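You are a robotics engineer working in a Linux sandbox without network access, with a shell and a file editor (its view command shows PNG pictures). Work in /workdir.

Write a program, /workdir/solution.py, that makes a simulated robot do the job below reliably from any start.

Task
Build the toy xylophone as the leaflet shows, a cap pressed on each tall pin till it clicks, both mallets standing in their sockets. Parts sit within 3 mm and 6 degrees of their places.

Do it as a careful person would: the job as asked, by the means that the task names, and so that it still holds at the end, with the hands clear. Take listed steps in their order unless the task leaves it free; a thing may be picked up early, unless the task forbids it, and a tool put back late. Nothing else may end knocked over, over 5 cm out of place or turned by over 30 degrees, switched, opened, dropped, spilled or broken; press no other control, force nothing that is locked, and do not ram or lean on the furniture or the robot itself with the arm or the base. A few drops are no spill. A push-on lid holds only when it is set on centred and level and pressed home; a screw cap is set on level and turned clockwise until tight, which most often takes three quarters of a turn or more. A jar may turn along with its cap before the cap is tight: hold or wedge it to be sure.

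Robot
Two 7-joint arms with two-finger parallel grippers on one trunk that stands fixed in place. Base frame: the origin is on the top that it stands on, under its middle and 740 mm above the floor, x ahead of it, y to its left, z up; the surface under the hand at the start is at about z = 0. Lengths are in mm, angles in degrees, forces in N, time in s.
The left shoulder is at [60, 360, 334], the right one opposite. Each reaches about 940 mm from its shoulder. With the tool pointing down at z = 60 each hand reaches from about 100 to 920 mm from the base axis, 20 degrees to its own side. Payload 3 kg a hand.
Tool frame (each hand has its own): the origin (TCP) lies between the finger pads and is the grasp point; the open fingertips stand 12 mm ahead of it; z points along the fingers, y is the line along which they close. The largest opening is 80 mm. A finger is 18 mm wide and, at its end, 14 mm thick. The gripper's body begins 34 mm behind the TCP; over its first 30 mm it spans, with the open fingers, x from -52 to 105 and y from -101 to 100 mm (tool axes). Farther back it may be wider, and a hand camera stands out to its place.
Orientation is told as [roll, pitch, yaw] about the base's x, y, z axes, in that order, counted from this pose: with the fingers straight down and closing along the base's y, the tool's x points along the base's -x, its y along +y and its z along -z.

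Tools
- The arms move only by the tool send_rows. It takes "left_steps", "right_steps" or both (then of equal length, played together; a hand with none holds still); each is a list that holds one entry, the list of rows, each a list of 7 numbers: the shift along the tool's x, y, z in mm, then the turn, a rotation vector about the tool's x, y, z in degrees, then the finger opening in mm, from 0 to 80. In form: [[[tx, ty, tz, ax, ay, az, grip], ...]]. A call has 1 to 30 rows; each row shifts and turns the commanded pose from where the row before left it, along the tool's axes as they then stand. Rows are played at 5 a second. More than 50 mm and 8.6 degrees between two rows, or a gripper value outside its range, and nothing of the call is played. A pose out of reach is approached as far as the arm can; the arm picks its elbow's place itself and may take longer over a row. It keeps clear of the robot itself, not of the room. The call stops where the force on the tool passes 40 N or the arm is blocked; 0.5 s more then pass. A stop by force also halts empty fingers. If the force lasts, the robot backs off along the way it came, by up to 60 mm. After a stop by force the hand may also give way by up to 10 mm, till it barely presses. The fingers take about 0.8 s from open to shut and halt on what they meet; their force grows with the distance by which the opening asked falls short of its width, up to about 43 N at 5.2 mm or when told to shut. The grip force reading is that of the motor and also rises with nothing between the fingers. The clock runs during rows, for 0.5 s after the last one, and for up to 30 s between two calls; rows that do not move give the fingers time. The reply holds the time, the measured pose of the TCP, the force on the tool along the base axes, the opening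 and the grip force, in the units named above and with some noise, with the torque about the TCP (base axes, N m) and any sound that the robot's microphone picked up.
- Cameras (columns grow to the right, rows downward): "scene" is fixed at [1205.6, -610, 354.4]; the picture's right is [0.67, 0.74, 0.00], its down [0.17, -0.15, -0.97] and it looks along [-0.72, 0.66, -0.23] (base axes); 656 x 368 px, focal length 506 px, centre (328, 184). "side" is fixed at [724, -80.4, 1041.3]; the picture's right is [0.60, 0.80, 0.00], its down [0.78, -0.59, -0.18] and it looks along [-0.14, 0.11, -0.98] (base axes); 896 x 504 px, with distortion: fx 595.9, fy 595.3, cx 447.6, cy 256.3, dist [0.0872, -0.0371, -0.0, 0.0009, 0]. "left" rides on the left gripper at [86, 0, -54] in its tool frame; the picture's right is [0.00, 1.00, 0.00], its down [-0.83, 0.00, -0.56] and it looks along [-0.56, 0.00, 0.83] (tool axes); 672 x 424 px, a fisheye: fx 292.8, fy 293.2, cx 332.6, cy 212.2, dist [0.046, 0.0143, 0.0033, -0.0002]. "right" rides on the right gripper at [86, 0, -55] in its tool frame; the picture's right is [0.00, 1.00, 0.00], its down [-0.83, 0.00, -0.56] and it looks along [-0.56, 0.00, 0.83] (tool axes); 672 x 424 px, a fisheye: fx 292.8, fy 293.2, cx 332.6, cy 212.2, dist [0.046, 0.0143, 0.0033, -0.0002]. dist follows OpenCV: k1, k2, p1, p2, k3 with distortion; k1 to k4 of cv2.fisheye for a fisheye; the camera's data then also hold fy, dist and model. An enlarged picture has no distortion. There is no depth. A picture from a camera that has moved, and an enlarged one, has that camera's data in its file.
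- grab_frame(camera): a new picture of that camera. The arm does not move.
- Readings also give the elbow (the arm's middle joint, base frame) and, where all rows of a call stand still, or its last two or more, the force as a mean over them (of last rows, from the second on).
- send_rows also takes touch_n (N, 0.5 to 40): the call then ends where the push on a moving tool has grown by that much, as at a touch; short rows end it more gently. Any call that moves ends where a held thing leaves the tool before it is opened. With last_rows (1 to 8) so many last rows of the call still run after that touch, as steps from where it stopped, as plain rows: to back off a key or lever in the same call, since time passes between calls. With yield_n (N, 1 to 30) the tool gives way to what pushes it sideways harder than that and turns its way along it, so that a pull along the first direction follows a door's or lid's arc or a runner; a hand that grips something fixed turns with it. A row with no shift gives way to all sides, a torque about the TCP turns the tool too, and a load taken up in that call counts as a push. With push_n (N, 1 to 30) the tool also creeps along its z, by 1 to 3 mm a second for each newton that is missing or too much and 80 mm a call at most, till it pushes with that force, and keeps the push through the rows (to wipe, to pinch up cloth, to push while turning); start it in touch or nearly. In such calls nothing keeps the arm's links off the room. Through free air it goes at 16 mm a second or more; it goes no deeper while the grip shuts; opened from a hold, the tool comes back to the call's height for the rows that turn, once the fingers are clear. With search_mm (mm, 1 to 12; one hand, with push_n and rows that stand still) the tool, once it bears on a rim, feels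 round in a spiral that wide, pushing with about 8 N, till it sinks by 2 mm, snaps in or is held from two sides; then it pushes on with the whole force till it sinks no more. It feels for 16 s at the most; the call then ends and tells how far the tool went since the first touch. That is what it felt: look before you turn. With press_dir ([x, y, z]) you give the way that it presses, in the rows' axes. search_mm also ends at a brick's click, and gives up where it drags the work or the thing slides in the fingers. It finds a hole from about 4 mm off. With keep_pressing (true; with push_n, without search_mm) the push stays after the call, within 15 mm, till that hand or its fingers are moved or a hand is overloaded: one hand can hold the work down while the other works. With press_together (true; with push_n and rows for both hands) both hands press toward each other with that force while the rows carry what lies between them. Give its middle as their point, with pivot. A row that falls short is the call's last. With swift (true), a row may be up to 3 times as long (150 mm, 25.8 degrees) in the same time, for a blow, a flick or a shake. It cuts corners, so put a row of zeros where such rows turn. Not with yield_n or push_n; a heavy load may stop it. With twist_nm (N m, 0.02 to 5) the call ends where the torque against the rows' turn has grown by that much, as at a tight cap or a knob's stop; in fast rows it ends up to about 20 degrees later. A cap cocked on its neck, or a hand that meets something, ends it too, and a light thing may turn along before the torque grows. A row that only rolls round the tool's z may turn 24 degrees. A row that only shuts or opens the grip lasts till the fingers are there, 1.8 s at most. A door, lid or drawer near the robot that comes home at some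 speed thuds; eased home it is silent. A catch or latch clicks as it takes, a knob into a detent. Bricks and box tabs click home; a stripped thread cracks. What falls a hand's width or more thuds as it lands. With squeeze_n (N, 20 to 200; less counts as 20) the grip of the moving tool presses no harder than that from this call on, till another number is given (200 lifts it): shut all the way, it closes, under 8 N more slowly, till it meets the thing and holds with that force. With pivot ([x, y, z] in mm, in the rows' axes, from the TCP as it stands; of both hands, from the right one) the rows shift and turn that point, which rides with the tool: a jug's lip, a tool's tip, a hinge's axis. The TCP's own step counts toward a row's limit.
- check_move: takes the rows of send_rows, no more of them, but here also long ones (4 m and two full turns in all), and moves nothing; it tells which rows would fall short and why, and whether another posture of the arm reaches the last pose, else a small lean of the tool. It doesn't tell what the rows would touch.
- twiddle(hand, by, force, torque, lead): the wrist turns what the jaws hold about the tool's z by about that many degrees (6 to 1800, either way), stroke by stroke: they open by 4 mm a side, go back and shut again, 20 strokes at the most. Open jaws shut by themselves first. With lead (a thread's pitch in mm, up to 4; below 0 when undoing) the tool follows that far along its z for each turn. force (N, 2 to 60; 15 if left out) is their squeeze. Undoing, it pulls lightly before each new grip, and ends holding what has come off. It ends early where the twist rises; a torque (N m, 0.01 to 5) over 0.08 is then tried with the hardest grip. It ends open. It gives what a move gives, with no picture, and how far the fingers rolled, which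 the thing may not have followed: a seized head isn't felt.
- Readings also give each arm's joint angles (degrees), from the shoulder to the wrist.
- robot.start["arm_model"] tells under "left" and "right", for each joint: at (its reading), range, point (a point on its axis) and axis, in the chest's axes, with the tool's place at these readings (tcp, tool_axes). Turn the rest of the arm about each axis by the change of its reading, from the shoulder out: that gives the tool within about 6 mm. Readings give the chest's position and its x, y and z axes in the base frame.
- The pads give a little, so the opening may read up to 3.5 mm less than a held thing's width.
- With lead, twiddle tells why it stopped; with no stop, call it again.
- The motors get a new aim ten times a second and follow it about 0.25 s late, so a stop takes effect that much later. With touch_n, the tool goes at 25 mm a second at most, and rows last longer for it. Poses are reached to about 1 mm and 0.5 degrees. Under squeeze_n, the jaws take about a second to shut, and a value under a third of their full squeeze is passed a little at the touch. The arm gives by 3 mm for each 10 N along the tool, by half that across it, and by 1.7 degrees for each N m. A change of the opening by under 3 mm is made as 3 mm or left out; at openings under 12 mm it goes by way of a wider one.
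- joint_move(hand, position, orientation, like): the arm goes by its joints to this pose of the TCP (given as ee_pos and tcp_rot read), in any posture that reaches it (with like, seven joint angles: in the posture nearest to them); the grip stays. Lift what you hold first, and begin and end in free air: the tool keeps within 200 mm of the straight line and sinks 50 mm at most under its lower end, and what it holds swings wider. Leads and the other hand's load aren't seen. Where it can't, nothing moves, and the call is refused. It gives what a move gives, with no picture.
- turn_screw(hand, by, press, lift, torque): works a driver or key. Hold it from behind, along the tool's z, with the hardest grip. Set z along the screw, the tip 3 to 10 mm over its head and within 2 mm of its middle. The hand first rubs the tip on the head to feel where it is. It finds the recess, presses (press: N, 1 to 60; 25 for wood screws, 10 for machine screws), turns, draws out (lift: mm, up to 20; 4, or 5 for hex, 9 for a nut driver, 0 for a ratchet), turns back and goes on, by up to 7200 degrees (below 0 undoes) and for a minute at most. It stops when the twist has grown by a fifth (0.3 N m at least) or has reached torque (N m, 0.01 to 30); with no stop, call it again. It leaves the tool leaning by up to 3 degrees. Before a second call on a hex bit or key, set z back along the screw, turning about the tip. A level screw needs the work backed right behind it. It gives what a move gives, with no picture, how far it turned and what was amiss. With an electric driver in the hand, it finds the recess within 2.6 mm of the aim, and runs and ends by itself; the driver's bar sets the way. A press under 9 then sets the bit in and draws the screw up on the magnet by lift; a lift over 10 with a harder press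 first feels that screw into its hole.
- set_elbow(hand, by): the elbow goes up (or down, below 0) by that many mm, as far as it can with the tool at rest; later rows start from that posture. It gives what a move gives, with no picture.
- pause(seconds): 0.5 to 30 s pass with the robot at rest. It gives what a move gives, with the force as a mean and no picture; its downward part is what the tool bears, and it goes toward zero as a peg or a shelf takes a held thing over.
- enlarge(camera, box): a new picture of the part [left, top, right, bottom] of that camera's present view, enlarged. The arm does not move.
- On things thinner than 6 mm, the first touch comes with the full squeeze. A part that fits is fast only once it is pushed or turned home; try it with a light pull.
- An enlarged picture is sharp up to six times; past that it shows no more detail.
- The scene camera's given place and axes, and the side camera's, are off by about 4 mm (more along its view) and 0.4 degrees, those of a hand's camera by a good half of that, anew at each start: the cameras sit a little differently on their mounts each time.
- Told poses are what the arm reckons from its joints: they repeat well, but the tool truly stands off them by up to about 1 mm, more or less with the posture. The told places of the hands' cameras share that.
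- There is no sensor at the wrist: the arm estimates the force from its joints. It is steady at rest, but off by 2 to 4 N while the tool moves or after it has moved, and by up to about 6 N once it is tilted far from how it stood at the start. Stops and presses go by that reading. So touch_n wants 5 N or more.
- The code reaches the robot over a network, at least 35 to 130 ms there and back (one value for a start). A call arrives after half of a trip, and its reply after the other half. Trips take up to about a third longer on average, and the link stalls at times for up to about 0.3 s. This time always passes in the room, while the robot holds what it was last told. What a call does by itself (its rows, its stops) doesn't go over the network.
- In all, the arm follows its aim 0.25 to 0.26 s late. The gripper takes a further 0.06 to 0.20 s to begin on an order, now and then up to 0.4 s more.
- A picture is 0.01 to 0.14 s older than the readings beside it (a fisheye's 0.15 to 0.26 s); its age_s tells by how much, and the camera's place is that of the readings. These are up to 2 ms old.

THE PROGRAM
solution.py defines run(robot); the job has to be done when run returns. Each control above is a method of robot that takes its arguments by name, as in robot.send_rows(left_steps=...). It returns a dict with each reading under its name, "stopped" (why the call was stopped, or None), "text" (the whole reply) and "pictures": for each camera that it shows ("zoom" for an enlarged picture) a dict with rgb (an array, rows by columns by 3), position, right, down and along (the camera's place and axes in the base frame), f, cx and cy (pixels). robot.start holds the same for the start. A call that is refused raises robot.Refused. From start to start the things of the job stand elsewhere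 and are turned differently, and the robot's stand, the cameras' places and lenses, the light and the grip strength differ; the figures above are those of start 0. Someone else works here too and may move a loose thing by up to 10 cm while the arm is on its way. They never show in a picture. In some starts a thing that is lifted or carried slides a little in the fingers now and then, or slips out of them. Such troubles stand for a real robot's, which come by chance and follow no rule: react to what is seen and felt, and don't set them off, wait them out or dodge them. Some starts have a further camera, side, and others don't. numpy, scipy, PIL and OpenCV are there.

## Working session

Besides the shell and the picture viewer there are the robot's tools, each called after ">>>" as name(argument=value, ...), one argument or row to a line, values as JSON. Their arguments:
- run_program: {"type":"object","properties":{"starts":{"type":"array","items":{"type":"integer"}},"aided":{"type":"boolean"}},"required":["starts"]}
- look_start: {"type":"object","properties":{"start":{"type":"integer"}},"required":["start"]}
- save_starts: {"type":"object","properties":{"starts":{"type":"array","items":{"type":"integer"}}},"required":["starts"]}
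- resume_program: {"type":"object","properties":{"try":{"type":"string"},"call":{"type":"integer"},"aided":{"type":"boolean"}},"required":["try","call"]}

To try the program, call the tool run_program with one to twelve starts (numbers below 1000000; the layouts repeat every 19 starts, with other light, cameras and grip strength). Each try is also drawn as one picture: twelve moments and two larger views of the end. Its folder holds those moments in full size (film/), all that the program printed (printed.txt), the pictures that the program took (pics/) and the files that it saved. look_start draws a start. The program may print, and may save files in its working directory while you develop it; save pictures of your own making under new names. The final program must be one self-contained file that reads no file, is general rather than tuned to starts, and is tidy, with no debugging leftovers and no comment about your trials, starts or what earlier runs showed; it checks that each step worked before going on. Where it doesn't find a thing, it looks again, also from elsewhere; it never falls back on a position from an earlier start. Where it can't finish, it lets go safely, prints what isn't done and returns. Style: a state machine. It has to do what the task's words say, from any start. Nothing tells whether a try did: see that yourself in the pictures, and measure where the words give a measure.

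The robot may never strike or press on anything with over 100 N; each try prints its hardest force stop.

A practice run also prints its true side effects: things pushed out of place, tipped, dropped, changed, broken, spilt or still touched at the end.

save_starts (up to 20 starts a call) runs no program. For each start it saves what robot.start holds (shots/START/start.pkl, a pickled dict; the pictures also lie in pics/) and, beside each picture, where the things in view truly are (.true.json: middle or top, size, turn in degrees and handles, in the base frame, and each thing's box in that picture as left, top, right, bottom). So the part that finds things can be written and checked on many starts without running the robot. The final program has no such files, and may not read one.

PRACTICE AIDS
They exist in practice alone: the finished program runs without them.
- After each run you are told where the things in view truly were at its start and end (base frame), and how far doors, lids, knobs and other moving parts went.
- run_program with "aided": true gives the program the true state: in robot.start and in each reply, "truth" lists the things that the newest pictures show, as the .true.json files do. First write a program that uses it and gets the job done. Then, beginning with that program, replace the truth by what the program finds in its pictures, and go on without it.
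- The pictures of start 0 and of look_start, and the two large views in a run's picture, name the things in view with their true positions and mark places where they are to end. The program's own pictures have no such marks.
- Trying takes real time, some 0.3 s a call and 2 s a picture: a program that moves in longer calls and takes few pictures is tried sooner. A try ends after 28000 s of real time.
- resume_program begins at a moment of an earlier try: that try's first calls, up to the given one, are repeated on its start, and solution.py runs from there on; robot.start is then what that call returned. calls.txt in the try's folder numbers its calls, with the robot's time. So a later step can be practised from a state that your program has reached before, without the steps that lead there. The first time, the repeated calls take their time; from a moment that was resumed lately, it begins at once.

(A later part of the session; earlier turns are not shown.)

View /workdir/v/a.png

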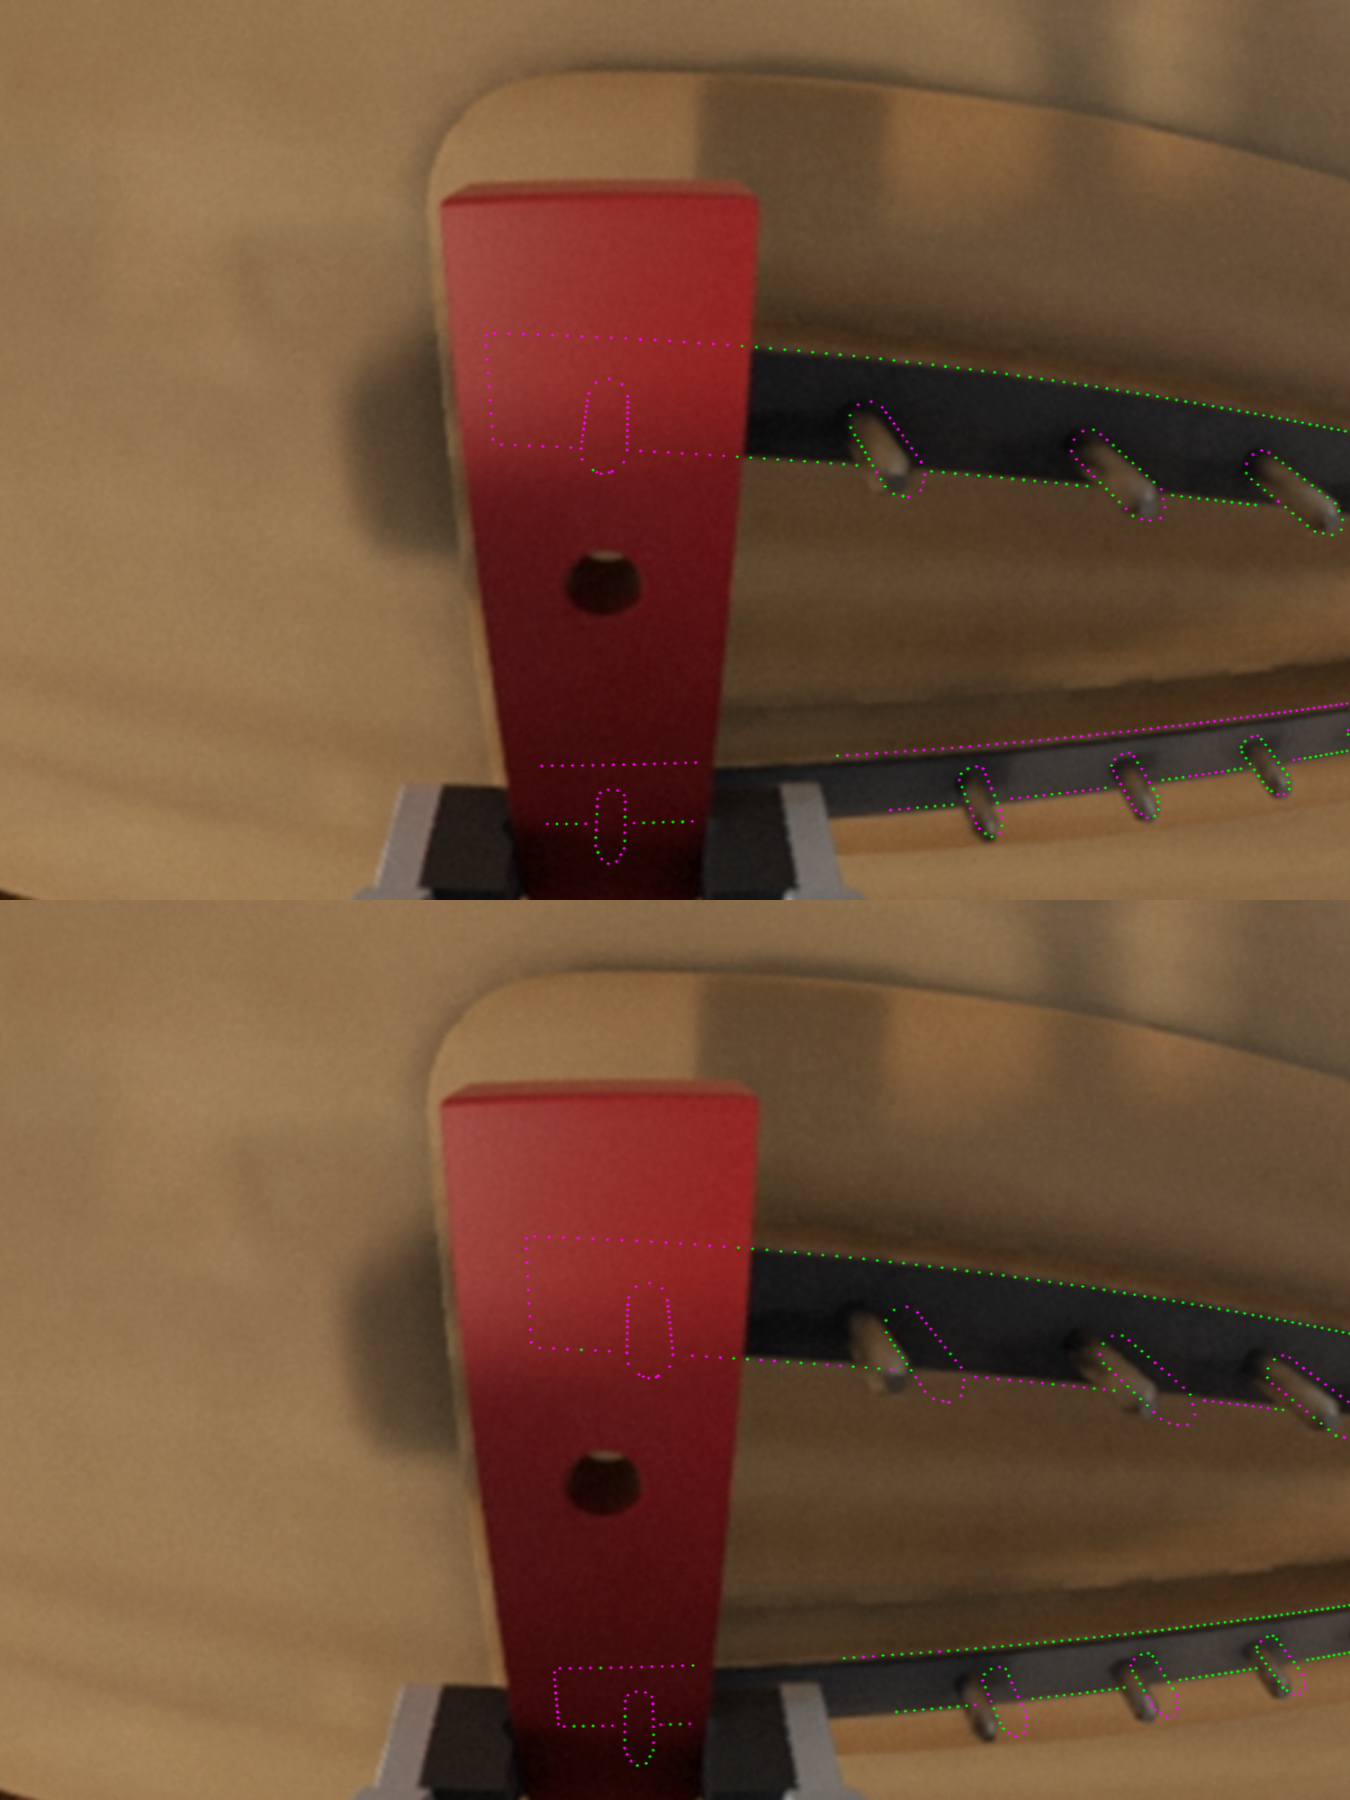

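```bash
cd /workdir; ls; wc -l src/*; cat dev/mk.sh; ls runs 2>/dev/null | tail -5
```

```text
dev
pics
runs
shots
solution.py
src
start0
v
  125 src/a_geometry.py
  119 src/b_kit.py
  288 src/c_vision.py
  299 src/d_parts.py
  153 src/e_scene.py
  171 src/f_arm.py
  233 src/g_plan.py
  561 src/h_builder.py
 1949 total
#!/bin/bash
cd /workdir; cat src/*.py > dev/main.py
if [ "$1" = final ]; then cp dev/main.py solution.py; else cat dev/main.py dev/trace.py > solution.py; fi
python3 -c "import sys;sys.path.insert(0,'dev');import main"
029_start6
030_start12
030_start16
030_start2
030_start8
```

```bash
cd /workdir; cat src/a_geometry.py src/b_kit.py src/c_vision.py
```

```text
"""Builds the toy xylophone: eight bars on their pins, a cap on each tall pin, two mallets in their sockets.

Lengths are in mm and angles in degrees. The parts are found with the hand cameras alone.
"""
import copy
import heapq
import itertools
from dataclasses import dataclass

import cv2
import numpy as np
from scipy.spatial import ConvexHull, cKDTree
from scipy.spatial.transform import Rotation

# ---------------------------------------------------------------- geometry

UP = np.array([0.0, 0.0, 1.0])


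def unit(v):
    v = np.asarray(v, float)
    return v / (np.linalg.norm(v, axis=-1, keepdims=True) + 1e-12)


def turn(x=0.0, y=0.0, z=0.0):
    """The rotation matrix of a rotation vector."""
    return cv2.Rodrigues(np.radians([x, y, z], dtype=float))[0]


def turn_of(matrix):
    """The rotation vector of a rotation matrix."""
    return Rotation.from_matrix(matrix).as_rotvec(degrees=True)


def heading(v):
    return float(np.degrees(np.arctan2(v[1], v[0])))


def angle_between(a, b):
    return float(np.degrees(np.arccos(np.clip(unit(a) @ unit(b), -1, 1))))


def wrap(angle):
    return (angle + 180) % 360 - 180


class Pose:
    """A rigid placement. `a @ b` chains two of them, `a(points)` maps points out of its frame."""

    def __init__(self, p=(0, 0, 0), R=np.eye(3)):
        self.p, self.R = np.array(p, float), np.array(R, float)

    def __matmul__(self, other):
        return Pose(self(other.p), self.R @ other.R)

    def __call__(self, points):
        return np.asarray(points, float) @ self.R.T + self.p

    @property
    def inverse(self):
        return Pose(-self.p @ self.R, self.R.T)

    @property
    def yaw(self):
        return heading(self.R[:, 0])

    def nudged(self, x=0.0, y=0.0, z=0.0, rx=0.0, ry=0.0, rz=0.0):
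        """Shifted along and turned about its own axes."""
        return self @ Pose((x, y, z), turn(rx, ry, rz))

    def raised(self, by):
        return Pose(self.p + by * UP, self.R)

    def backed(self, by):
        """A tool pose drawn back as nearly upwards as can be without moving across its fingers."""
        return Pose(self.p + by * unit(UP - self.R[:, 1] * self.R[2, 1]), self.R)

    def distance(self, other):
        return float(np.linalg.norm(self.p - other.p))

    def near(self, other, distance, angle):
        return self.distance(other) < distance and np.linalg.norm(turn_of(self.R.T @ other.R)) < angle


def upright(x, y, z, yaw):
    return Pose((x, y, z), turn(z=yaw))


def axes(x, z):
    """The rotation with this z axis and with its x axis as near to `x` as can be."""
    z = unit(z)
    y = unit(np.cross(z, x))
    return np.column_stack([np.cross(y, z), y, z])


def box(xs, ys, zs):
    return np.array(list(itertools.product(xs, ys, zs)), float)


def lathe(*rings, centre=(0, 0), sides=32):
    """Points on circles about the z axis, each given as (radius, height)."""
    t = np.linspace(0, 2 * np.pi, sides, endpoint=False)
    return np.vstack([np.column_stack([centre[0] + r * np.cos(t), centre[1] + r * np.sin(t), np.full(sides, z)])
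                      for r, z in rings])


def steps(low, high, spacing):
    return np.linspace(low, high, int(np.ceil((high - low) / spacing)) + 1)


def box_gap(points, boxes):
    """The least distance of any point from any box; below 0 if one lies inside."""
    low, high = np.array(boxes, float).transpose(2, 0, 1)
    near = points[((points > low.min(0) - 30) & (points < high.max(0) + 30)).all(1)]
    outside = np.maximum(low - near[:, None], near[:, None] - high)
    gaps = np.linalg.norm(np.maximum(outside, 0), axis=-1) + np.minimum(outside.max(-1), 0)
    return float(gaps.min(initial=30))


def lowest(pose, boxes):
    """The height of the lowest corner of boxes that are given in the axes of `pose`."""
    ranges = np.array(boxes, float) * pose.R[2][:, None]
    return float(pose.p[2] + ranges.min(2).sum(1).min())


# ---------------------------------------------------------------- the shapes of the kit

BARS = dict(red=150.0, orange=141.6, yellow=133.6, green=129.8, teal=122.6, blue=115.7, purple=109.2, pink=106.1)
BAR_WIDTH, BAR_HEIGHT, HOLE_RADIUS, HOLE_AT = 23.0, 10.0, 3.35, 0.276
CAP_RADIUS, CAP_HEIGHT, CAP_SEAT = 8.0, 15.0, 49.0
BALL_RADIUS, STICK_RADIUS, STICK_END, MALLET_SLOPE = 14.0, 6.0, 134.0, 3.4
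PLATE_TOP, RAIL_TOP, TALL_PIN_TOP, SHORT_PIN_TOP, SLOT_PITCH = 12.0, 30.0, 51.0, 45.0, 37.0
SOCKETS, SOCKET_TOP = ((85.0, 72.2), (130.0, 72.2)), 37.0
LEAFLET_WIDTH, LEAFLET_HEIGHT, LEAFLET_SET_BACK, STAND_DEPTH = 426.0, 268.0, 143.0, 200.0

MARK, ABOVE, BODY, BELOW, BOTTOM = range(5)


@dataclass
class Solid:
    """A convex piece of a thing and how it stands out in a picture. It hides pieces of later layers, unless it is a mark."""
    points: np.ndarray
    look: str
    layer: int = BODY

    def at(self, pose):
        return Solid(pose(self.points), self.look, self.layer)

    def faces(self, eye):
        """A mark lies on a thing's top or bottom and shows from that side only."""
        return self.layer != MARK or np.sign(self.points[0, 2]) * unit(eye - self.points[0])[2] > 0.15


def pin_place(colour):
    """Where a bar's tall pin stands in the frame's axes; its short pin stands at minus that y."""
    return (list(BARS).index(colour) - 3.5) * SLOT_PITCH, HOLE_AT * BARS[colour]


def rail_solids():
    """The felt strips. The frame's origin is on the table; its x points to the short bars, its y to the sockets."""
    return [Solid(np.array([(x, side * (35.25 - 0.048 * x) + y, z)
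                            for x, y, z in box((-146, 146), (-8, 8), (RAIL_TOP - 1.8, RAIL_TOP))]), "felt", BOTTOM)
            for side in (-1, 1)]


def bore_solid(number):
    return Solid(lathe((6.3, SOCKET_TOP - 1), centre=SOCKETS[number]), "hole", BOTTOM)


def pin_solids(colour, through_bar):
    """The tall and the short pin of a bar."""
    (x, y), foot = pin_place(colour), RAIL_TOP + BAR_HEIGHT * through_bar
    return [Solid(lathe((2.75, foot), (2.75, top - 3), (1.4, top), centre=(x, side * y), sides=16), "plain",
                  ABOVE if through_bar else BELOW)
            for side, top in ((1, TALL_PIN_TOP), (-1, SHORT_PIN_TOP))]


def frame_cloud():
    """Points on the upper side of the bare frame."""
    plate = [(x, y, PLATE_TOP) for x in steps(-155, 155, 8) for y in steps(-85, 85, 12)]
    rails = [(x, side * (35.25 - 0.048 * x) + y, RAIL_TOP) for x in steps(-148, 148, 6) for y in (-8, 8) for side in (-1, 1)]
    pins = [pin.points[::4] for colour in BARS for pin in pin_solids(colour, False)]
    return np.vstack([plate, rails, *pins, *(lathe((10.5, SOCKET_TOP), centre=c, sides=12) for c in SOCKETS)])


def slope_cloud(foot, spacing, rim=0.0):
    """Points on the slope from a line on the table at x = `foot` up to the leaflet's upper edge.

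    The stand's origin is in the middle of the leaflet's lower edge; its x points towards the reader.
    """
    return np.array([(np.interp(z, (0, LEAFLET_HEIGHT), (foot, -LEAFLET_SET_BACK)), y, z) for z in steps(0, LEAFLET_HEIGHT, spacing)
                     for y in steps(-LEAFLET_WIDTH / 2 - rim, LEAFLET_WIDTH / 2 + rim, spacing)])


def leaflet_solid():
    return Solid(slope_cloud(0, 1000), "grey")


def stand_solid():
    """The wedge that the leaflet and its stand fill, with a rim."""
    return Solid(np.vstack([slope_cloud(foot, 1000, 15) for foot in (0, -STAND_DEPTH - 20)]), "grey")


def stand_cloud():
    return np.vstack([slope_cloud(0, 12) + (6, 0, 0), slope_cloud(-STAND_DEPTH, 30)])


# ---------------------------------------------------------------- the shape of the robot

DOWN = turn(y=180)
ROBOT_FOOT = Solid(lathe((70, 0), (70, 70)), "grey")
FINGER_TIP, FINGER_HALF_WIDTH, FINGER_THICKNESS = 12.0, 9.0, 14.2
HAND_BOXES = [((-21, 21), (-100, 100), (-48, -35)), ((-32, 32), (-103, 103), (-110, -46)),
              ((-52, -30), (-19, 19), (-72, -34)), ((30, 110), (-22, 22), (-90, -47))]


def pointing_down(x, y, z, yaw):
    return Pose((x, y, z), turn(z=yaw) @ DOWN)


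def finger_boxes(opening):
    """The fingers as (x, y, z) ranges in the tool's axes, the two tips first."""
    return [((-half, half), sorted((side * opening / 2, side * (opening / 2 + thickness))), zs)
            for half, thickness, zs in ((FINGER_HALF_WIDTH, FINGER_THICKNESS, (0, FINGER_TIP)), (10, 17, (-8, 0)), (11, 27, (-36, -8)))
            for side in (-1, 1)]


def hand_solids(opening):
    """What the hand hides in a picture, in the tool's axes."""
    finger = np.vstack([box((-10, 10), (0, 15), (12.5, -6)), box((-12, 12), (2, 29), (-22, -40))]) + (0, opening / 2, 0)
    body = np.vstack([box(*ranges) for ranges in HAND_BOXES[:2]])
    return [Solid(points, "plain") for points in (finger, finger * (1, -1, 1), body)]


def fingertip_height(tool):
    return float(tool(box((-FINGER_HALF_WIDTH, FINGER_HALF_WIDTH), (0,), (FINGER_TIP,)))[:, 2].min())


def tool_over(x, tips, yaw, pitch):
    """A tool pose in a part's axes that has its lowest fingertip corner at the height `tips`."""
    tool = pointing_down(x, 0, 0, yaw).nudged(ry=pitch)
    return tool.raised(tips - fingertip_height(tool))


# ---------------------------------------------------------------- vision

PALETTE = dict(wood=(145, 113, 77), grey=(200, 189, 168), red=(160, 50, 44), orange=(187, 108, 46),
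               yellow=(195, 161, 55), green=(84, 133, 70), teal=(46, 121, 106), blue=(55, 88, 133),
               purple=(117, 76, 132), pink=(193, 109, 127))
SHEEN = dict(wood=0.0, grey=0.0, red=0.25, orange=0.2, yellow=0.4, green=0.5, teal=0.4, blue=0.4, purple=0.4, pink=0.35)


def chroma(rgb):
    rgb = np.asarray(rgb, np.float32) + 2
    return rgb / rgb.sum(-1, keepdims=True)


def palette_shares(rgb):
    """How likely each colour of the palette is for each pixel. Sheen may have shifted a colour towards grey."""
    hues = chroma(list(PALETTE.values()))
    paling = (hues[1] - hues) * np.array(list(SHEEN.values()), np.float32)[:, None]
    tint, extent = chroma(rgb), (paling ** 2).sum(1)
    along = tint @ paling.T - (hues * paling).sum(1)
    paled = np.clip(along / (extent + 1e-9), 0, 1)
    near = (2 * tint @ hues.T - (hues ** 2).sum(1) + paled * (2 * along - paled * extent)) / (2 * 0.025 ** 2)
    near = np.exp(near - near.max(-1, keepdims=True))
    return near / near.sum(-1, keepdims=True)


def likeness(rgb, look, shares=None):
    """How well pixels, balanced on the table's wood, match a look: 0 to 1."""
    shade = rgb.sum(-1) / sum(PALETTE["wood"])
    if look == "hole":
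        return np.clip(-0.7 * np.log(shade + 0.02) + 0.4, 0, 3)
    shares = palette_shares(rgb) if shares is None else shares
    share = shares[..., list(PALETTE).index(look if look in PALETTE else "grey")]
    if look == "felt":
        return share * np.clip((1.0 - shade) / 0.25, 0, 1)
    if look == "white":
        return share * np.clip((shade - 0.4) / 0.3, 0, 1)
    return share


def balanced(rgb):
    """The picture scaled so that the table's wood takes its reference colour."""
    sample = rgb[::4, ::4].reshape(-1, 3).astype(np.float32)
    sample = sample[(sample.sum(1) > 100) & (sample.max(1) < 250)]
    tints, wood = chroma(sample), np.array(PALETTE["wood"], np.float32)
    for radius in (0.06, 0.04, 0.03, 0.02, 0.02):
        near = np.linalg.norm(tints - chroma(wood), axis=1) < radius
        if near.sum() > 200:
            wood = np.median(sample[near], axis=0)
    return rgb * (np.array(PALETTE["wood"], np.float32) / wood)


class View:
    """One picture of a hand's camera. `mount` corrects the camera's told place, in the camera's axes."""

    def __init__(self, picture, tool, opening, mount):
        self.rgb, self.tool = balanced(picture["rgb"]), tool
        self.camera = Pose(picture["position"], np.column_stack([picture[k] for k in ("right", "down", "along")])) @ mount
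        self.focal = np.array([picture["f"], picture.get("fy", picture["f"])])
        self.centre = np.array([picture["cx"], picture["cy"]]) - 0.5
        self.fisheye = picture["dist"] if picture.get("model") == "fisheye" else None
        rows, columns = np.indices(self.rgb.shape[:2])
        near_rim = np.hypot(columns - self.centre[0], rows - self.centre[1]) > self.focal[0]
        beyond_lens = near_rim & (picture["rgb"].max(-1) <= 8)
        self.clear = cv2.erode((~beyond_lens).astype(np.uint8), np.ones((7, 7), np.uint8), borderValue=0)
        self.clear = self.without([solid.at(tool) for solid in hand_solids(opening)])

    def project(self, q):
        """Pixels of points given in the camera's axes."""
        if self.fisheye is None:
            flat = q[..., :2] / np.maximum(q[..., 2:], 1)
        else:
            radius = np.linalg.norm(q[..., :2], axis=-1, keepdims=True) + 1e-9
            t = np.minimum(np.arctan2(radius, q[..., 2:]), 1.6)
            flat = q[..., :2] / radius * t * (1 + sum(k * t ** (2 * i + 2) for i, k in enumerate(self.fisheye)))
        return np.clip(flat * self.focal + self.centre, -8000, 8000)

    def pixels(self, points):
        return self.project(self.camera.inverse(points))

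    def paint(self, image, solid, value):
        polygon = np.round(self.pixels(outline(solid.points, self.camera.p, 4.0)[0])).astype(np.int32)
        cv2.fillPoly(image, [polygon], value)
        cv2.polylines(image, [polygon], True, value, 3)

    def without(self, solids):
        """The mask of usable pixels, less those that these solids cover."""
        mask = self.clear.copy()
        for solid in solids:
            self.paint(mask, solid, 0)
        return mask

    def ranking(self, solids, covers):
        """Numbers solids from front to back. Returns a picture of the foremost number at each pixel, and the numbers."""
        order = sorted(solids, key=lambda s: (s.layer, np.linalg.norm(s.points.mean(0) - self.camera.p)), reverse=True)
        ranks, foremost = {id(s): len(order) - i for i, s in enumerate(order)}, np.full(self.clear.shape, 255, np.uint8)
        for solid in order[1:]:
            if solid.layer != MARK:
                self.paint(foremost, solid, ranks[id(solid)])
        return foremost * self.without(covers), [ranks[id(s)] for s in solids]

    def sees(self, points, mask=None):
        return sample(self.clear if mask is None else mask, self.pixels(points)[None], cv2.INTER_NEAREST)[0] > 0


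def sample(image, pixels, how=cv2.INTER_LINEAR):
    return cv2.remap(image, pixels.astype(np.float32), None, how)


def outline(points, eye, spacing):
    """Points along the silhouette of a convex solid seen from `eye`, and the direction in which it runs there."""
    sight = unit(unit(points - eye).mean(0))
    local = (points - eye) @ axes((0.3, 0.5, 0.1), sight)
    flat = local[:, :2] / np.maximum(local[:, 2:], 1e-3)
    corners = points[cv2.convexHull((1000 * flat).astype(np.float32), returnPoints=False)[:, 0]]
    sides = np.roll(corners, -1, 0) - corners
    lengths = np.linalg.norm(sides, axis=1)
    ends = np.cumsum(lengths)
    along = steps(0, ends[-1], min(spacing, ends[-1] / 16))[:-1] + 0.01
    side = np.searchsorted(ends, along)
    direction = unit(sides[side])
    return corners[side] + direction * (along - ends[side] + lengths[side])[:, None], direction


@dataclass
class Edges:
    """Outline points of a thing in its own axes, with the edges that one picture shows near them."""
    view: View
    points: np.ndarray
    normals: np.ndarray
    targets: np.ndarray
    scale: np.ndarray
    found: np.ndarray
    filled: np.ndarray

    def misfit(self, pose, mount):
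        """How far, in mm, each point lies from its edge."""
        pixels = self.view.project(((self.view.camera @ mount).inverse @ pose)(self.points))
        return ((pixels - self.targets) * self.normals).sum(1) * self.scale

    def sides(self):
        """For each point, which of the four sides of the outline it lies on in the picture."""
        return np.round(np.arctan2(*self.normals.T) / (np.pi / 2)).astype(int) % 4


def find_edges(view, foremost, rank, solid, pose, span):
    """Looks up to `span` mm to either side of the solid's outline for a step from its look to another."""
    points, direction = outline(solid.points, pose.inverse(view.camera.p), 2.0)
    pixels = view.pixels(pose(points))
    normals = unit(view.pixels(pose(points + 0.2 * direction)) - pixels) @ np.array([[0, -1], [1, 0]])
    scale = np.linalg.norm(pose(points) - view.camera.p, axis=1) / view.focal[0]
    reach = int(np.ceil(2 * max(span / np.median(scale), 1.5)))
    offsets = np.arange(-reach - 5, reach + 6) / 2
    comb = pixels[:, None] + normals[:, None] * offsets[:, None]
    usable = sample(foremost, comb, cv2.INTER_NEAREST) >= rank
    profile = cv2.GaussianBlur(sample(view.rgb, comb), (5, 3), 1.0, sigmaY=0.6)
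    step = np.linalg.norm(profile[:, 6:-4] - profile[:, 4:-6], axis=-1) / (profile[:, 5:-5].sum(-1) + 100)
    score = step * (usable[:, :-10] & usable[:, 10:] & usable[:, 5:-5])
    alike = np.ones(usable.shape) if solid.look == "plain" else likeness(profile, solid.look)
    score = score * np.clip(0.15 + alike[:, :-10] - alike[:, 10:], 0, 0.75)
    best = (score * (1 - 0.4 * (offsets[5:-5] / offsets[-6]) ** 2)).argmax(1)
    rows, inner = np.arange(len(best)), np.clip(best, 1, 2 * reach - 1)
    before, peak, after = (step[rows, inner + i] for i in (-1, 0, 1))
    fine = np.clip(0.5 * (before - after) / np.minimum(before - 2 * peak + after, -1e-6), -1, 1)
    targets = pixels + normals * ((inner + fine - reach) / 2)[:, None]
    found = (best == inner) & (score[rows, best] > 0) & (peak > 0.01)
    seen = usable[:, reach:reach + 11].all(1)
    return Edges(view, points[seen], normals[seen], targets[seen], scale[seen], found[seen], alike[seen, reach])


@dataclass
class Fit:
    """A fitted pose. Of the `length` outline points in sight, a share `support` lies on edges and a share `fill`
    has the right look on its inner side. `balance` is the support when each side of each piece counts the same."""
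    pose: Pose
    mount: Pose
    length: int
    support: float = 0.0
    fill: float = 0.0
    balance: float = 0.0

    @property
    def quality(self):
        return self.support * min(1.0, self.fill + 0.3)

    @property
    def merit(self):
        return (self.support + 2 * self.balance) / 3

    @property
    def evidence(self):
        return self.quality * np.sqrt(self.length)


def fit(views, solids, pose, freedom, spans, covers=(), mount_freedom=(0,) * 6):
    """Moves a thing until its outline lies on the edges in the pictures, looking less far in each of `spans`.

    `freedom` tells how far it may be expected to shift along and turn about each of its axes. `covers` are other
    solids, in the base frame, that hide parts of it. With `mount_freedom` the camera's place is fitted too.
    """
    freedom = np.array([*freedom, *mount_freedom], float)
    basis = np.eye(12)[freedom > 0]
    stiffness = np.diag(freedom[freedom > 0] ** -2.0)
    rankings = [view.ranking([solid.at(pose) for solid in solids], covers) for view in views]
    x, edges = np.zeros(12), []

    def placed(x):
        return pose.nudged(*x[:6]), Pose().nudged(*x[6:])

    def misfits(x):
        return np.concatenate([e.misfit(*placed(x)) for e in edges])

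    for span in spans:
        now, mount = placed(x)
        edges = [find_edges(view, foremost, rank, solid, view.camera @ (view.camera @ mount).inverse @ now, span)
                 for view, (foremost, ranks) in zip(views, rankings) for solid, rank in zip(solids, ranks)
                 if solid.faces(pose.inverse(view.camera.p))]
        found, scale = (np.concatenate([getattr(e, name) for e in edges]) for name in ("found", "scale"))
        if found.sum() < 6:
            return Fit(pose, Pose(), len(found))
        misfit = misfits(x)
        slopes = np.column_stack([(misfits(x + 0.01 * b) - misfit) / 0.01 for b in basis])
        change = np.zeros(len(basis))
        for softness in (1.0, 0.5, 0.3, 0.2, 0.2):
            left = misfit + slopes @ change
            weight = found / (1 + (left / np.maximum(softness * span, 0.5 * scale)) ** 2) / (0.5 + scale) ** 2
            change -= np.linalg.solve(slopes.T @ (slopes * weight[:, None]) + stiffness,
                                      slopes.T @ (left * weight) + stiffness @ (basis @ x + change))
        x = x + change @ basis
    on_edge = found & (np.abs(misfits(x)) < 0.3 + 0.7 * scale)
    filled = np.concatenate([e.filled for e in edges]) > 0.3
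    sides = np.concatenate([4 * n + e.sides() for n, e in enumerate(edges)])
    counts = np.bincount(sides)
    balance = (np.bincount(sides, on_edge)[counts >= 3] / counts[counts >= 3]).sum() / max((counts >= 3).sum(), 1)
    return Fit(*placed(x), len(found), float(on_edge.mean()), float(filled.mean()), float(balance))


class Plan:
    """Views redrawn as seen from above, for a square of a level plane and a rim around it."""

    def __init__(self, views, centre, half, rim, height, cell, covers=()):
        self.cell, self.height, self.corner = cell, height, np.asarray(centre[:2], float) - half - rim
        xs, ys = np.meshgrid(*(c + np.arange(0, 2 * (half + rim), cell) for c in self.corner))
        self.inside = np.maximum(abs(xs - centre[0]), abs(ys - centre[1])) <= half
        pixels = [view.pixels(np.dstack([xs, ys, np.full(xs.shape, height)])) for view in views]
        self.rgb = np.array([sample(view.rgb, p) for view, p in zip(views, pixels)])
        seen = np.array([sample(view.without(covers), p, cv2.INTER_NEAREST) for view, p in zip(views, pixels)], np.float32)
        self.weights, self.shares = seen / np.maximum(seen.sum(0), min(2, len(views))), palette_shares(self.rgb)

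    def matches(self, patches, yaws, least, apart):
        """Poses in the square at which a pattern fits, best first.

        A patch is (look, polygons, weight) and adds its weight times the mean likeness inside its polygons.
        """
        maps = {look: (likeness(self.rgb, look, self.shares) * self.weights).sum(0, np.float32) for look in {p[0] for p in patches}}
        size = int(max(np.linalg.norm(polygon, axis=1).max() for p in patches for polygon in p[1]) / self.cell) + 2
        best, best_yaw = np.full(self.inside.shape, -np.inf, np.float32), np.zeros(self.inside.shape)
        for yaw in yaws:
            kernels = {look: 0 for look in maps}
            for look, polygons, weight in patches:
                stamp = np.zeros((2 * size + 1,) * 2, np.uint8)
                cv2.fillPoly(stamp, [np.round(8 * (polygon @ turn(z=yaw)[:2, :2].T / self.cell + size)).astype(np.int32)
                                     for polygon in polygons], 1, shift=3)
                kernels[look] = kernels[look] + stamp.astype(np.float32) * (weight / int(stamp.sum()))
            score = sum(cv2.filter2D(maps[look], -1, kernels[look], borderType=cv2.BORDER_CONSTANT) for look in maps)
            best_yaw[score > best] = yaw
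            best = np.maximum(best, score)
        found = []
        while best.max() > least and len(found) < 16:
            row, column = np.unravel_index(best.argmax(), best.shape)
            if self.inside[row, column]:
                place = self.corner + self.cell * np.array([column, row])
                found.append(upright(*place, self.height, best_yaw[row, column]))
            cv2.circle(best, (int(column), int(row)), int(apart / self.cell), -np.inf, -1)
        return found


def best_fit(fits):
    return max(fits, key=lambda f: f.evidence, default=None)


def rectangle(x0, x1, y0, y1):
    return np.array([(x0, y0), (x1, y0), (x1, y1), (x0, y1)], float)


def disc(radius):
    return lathe((radius, 0))[:, :2]
```

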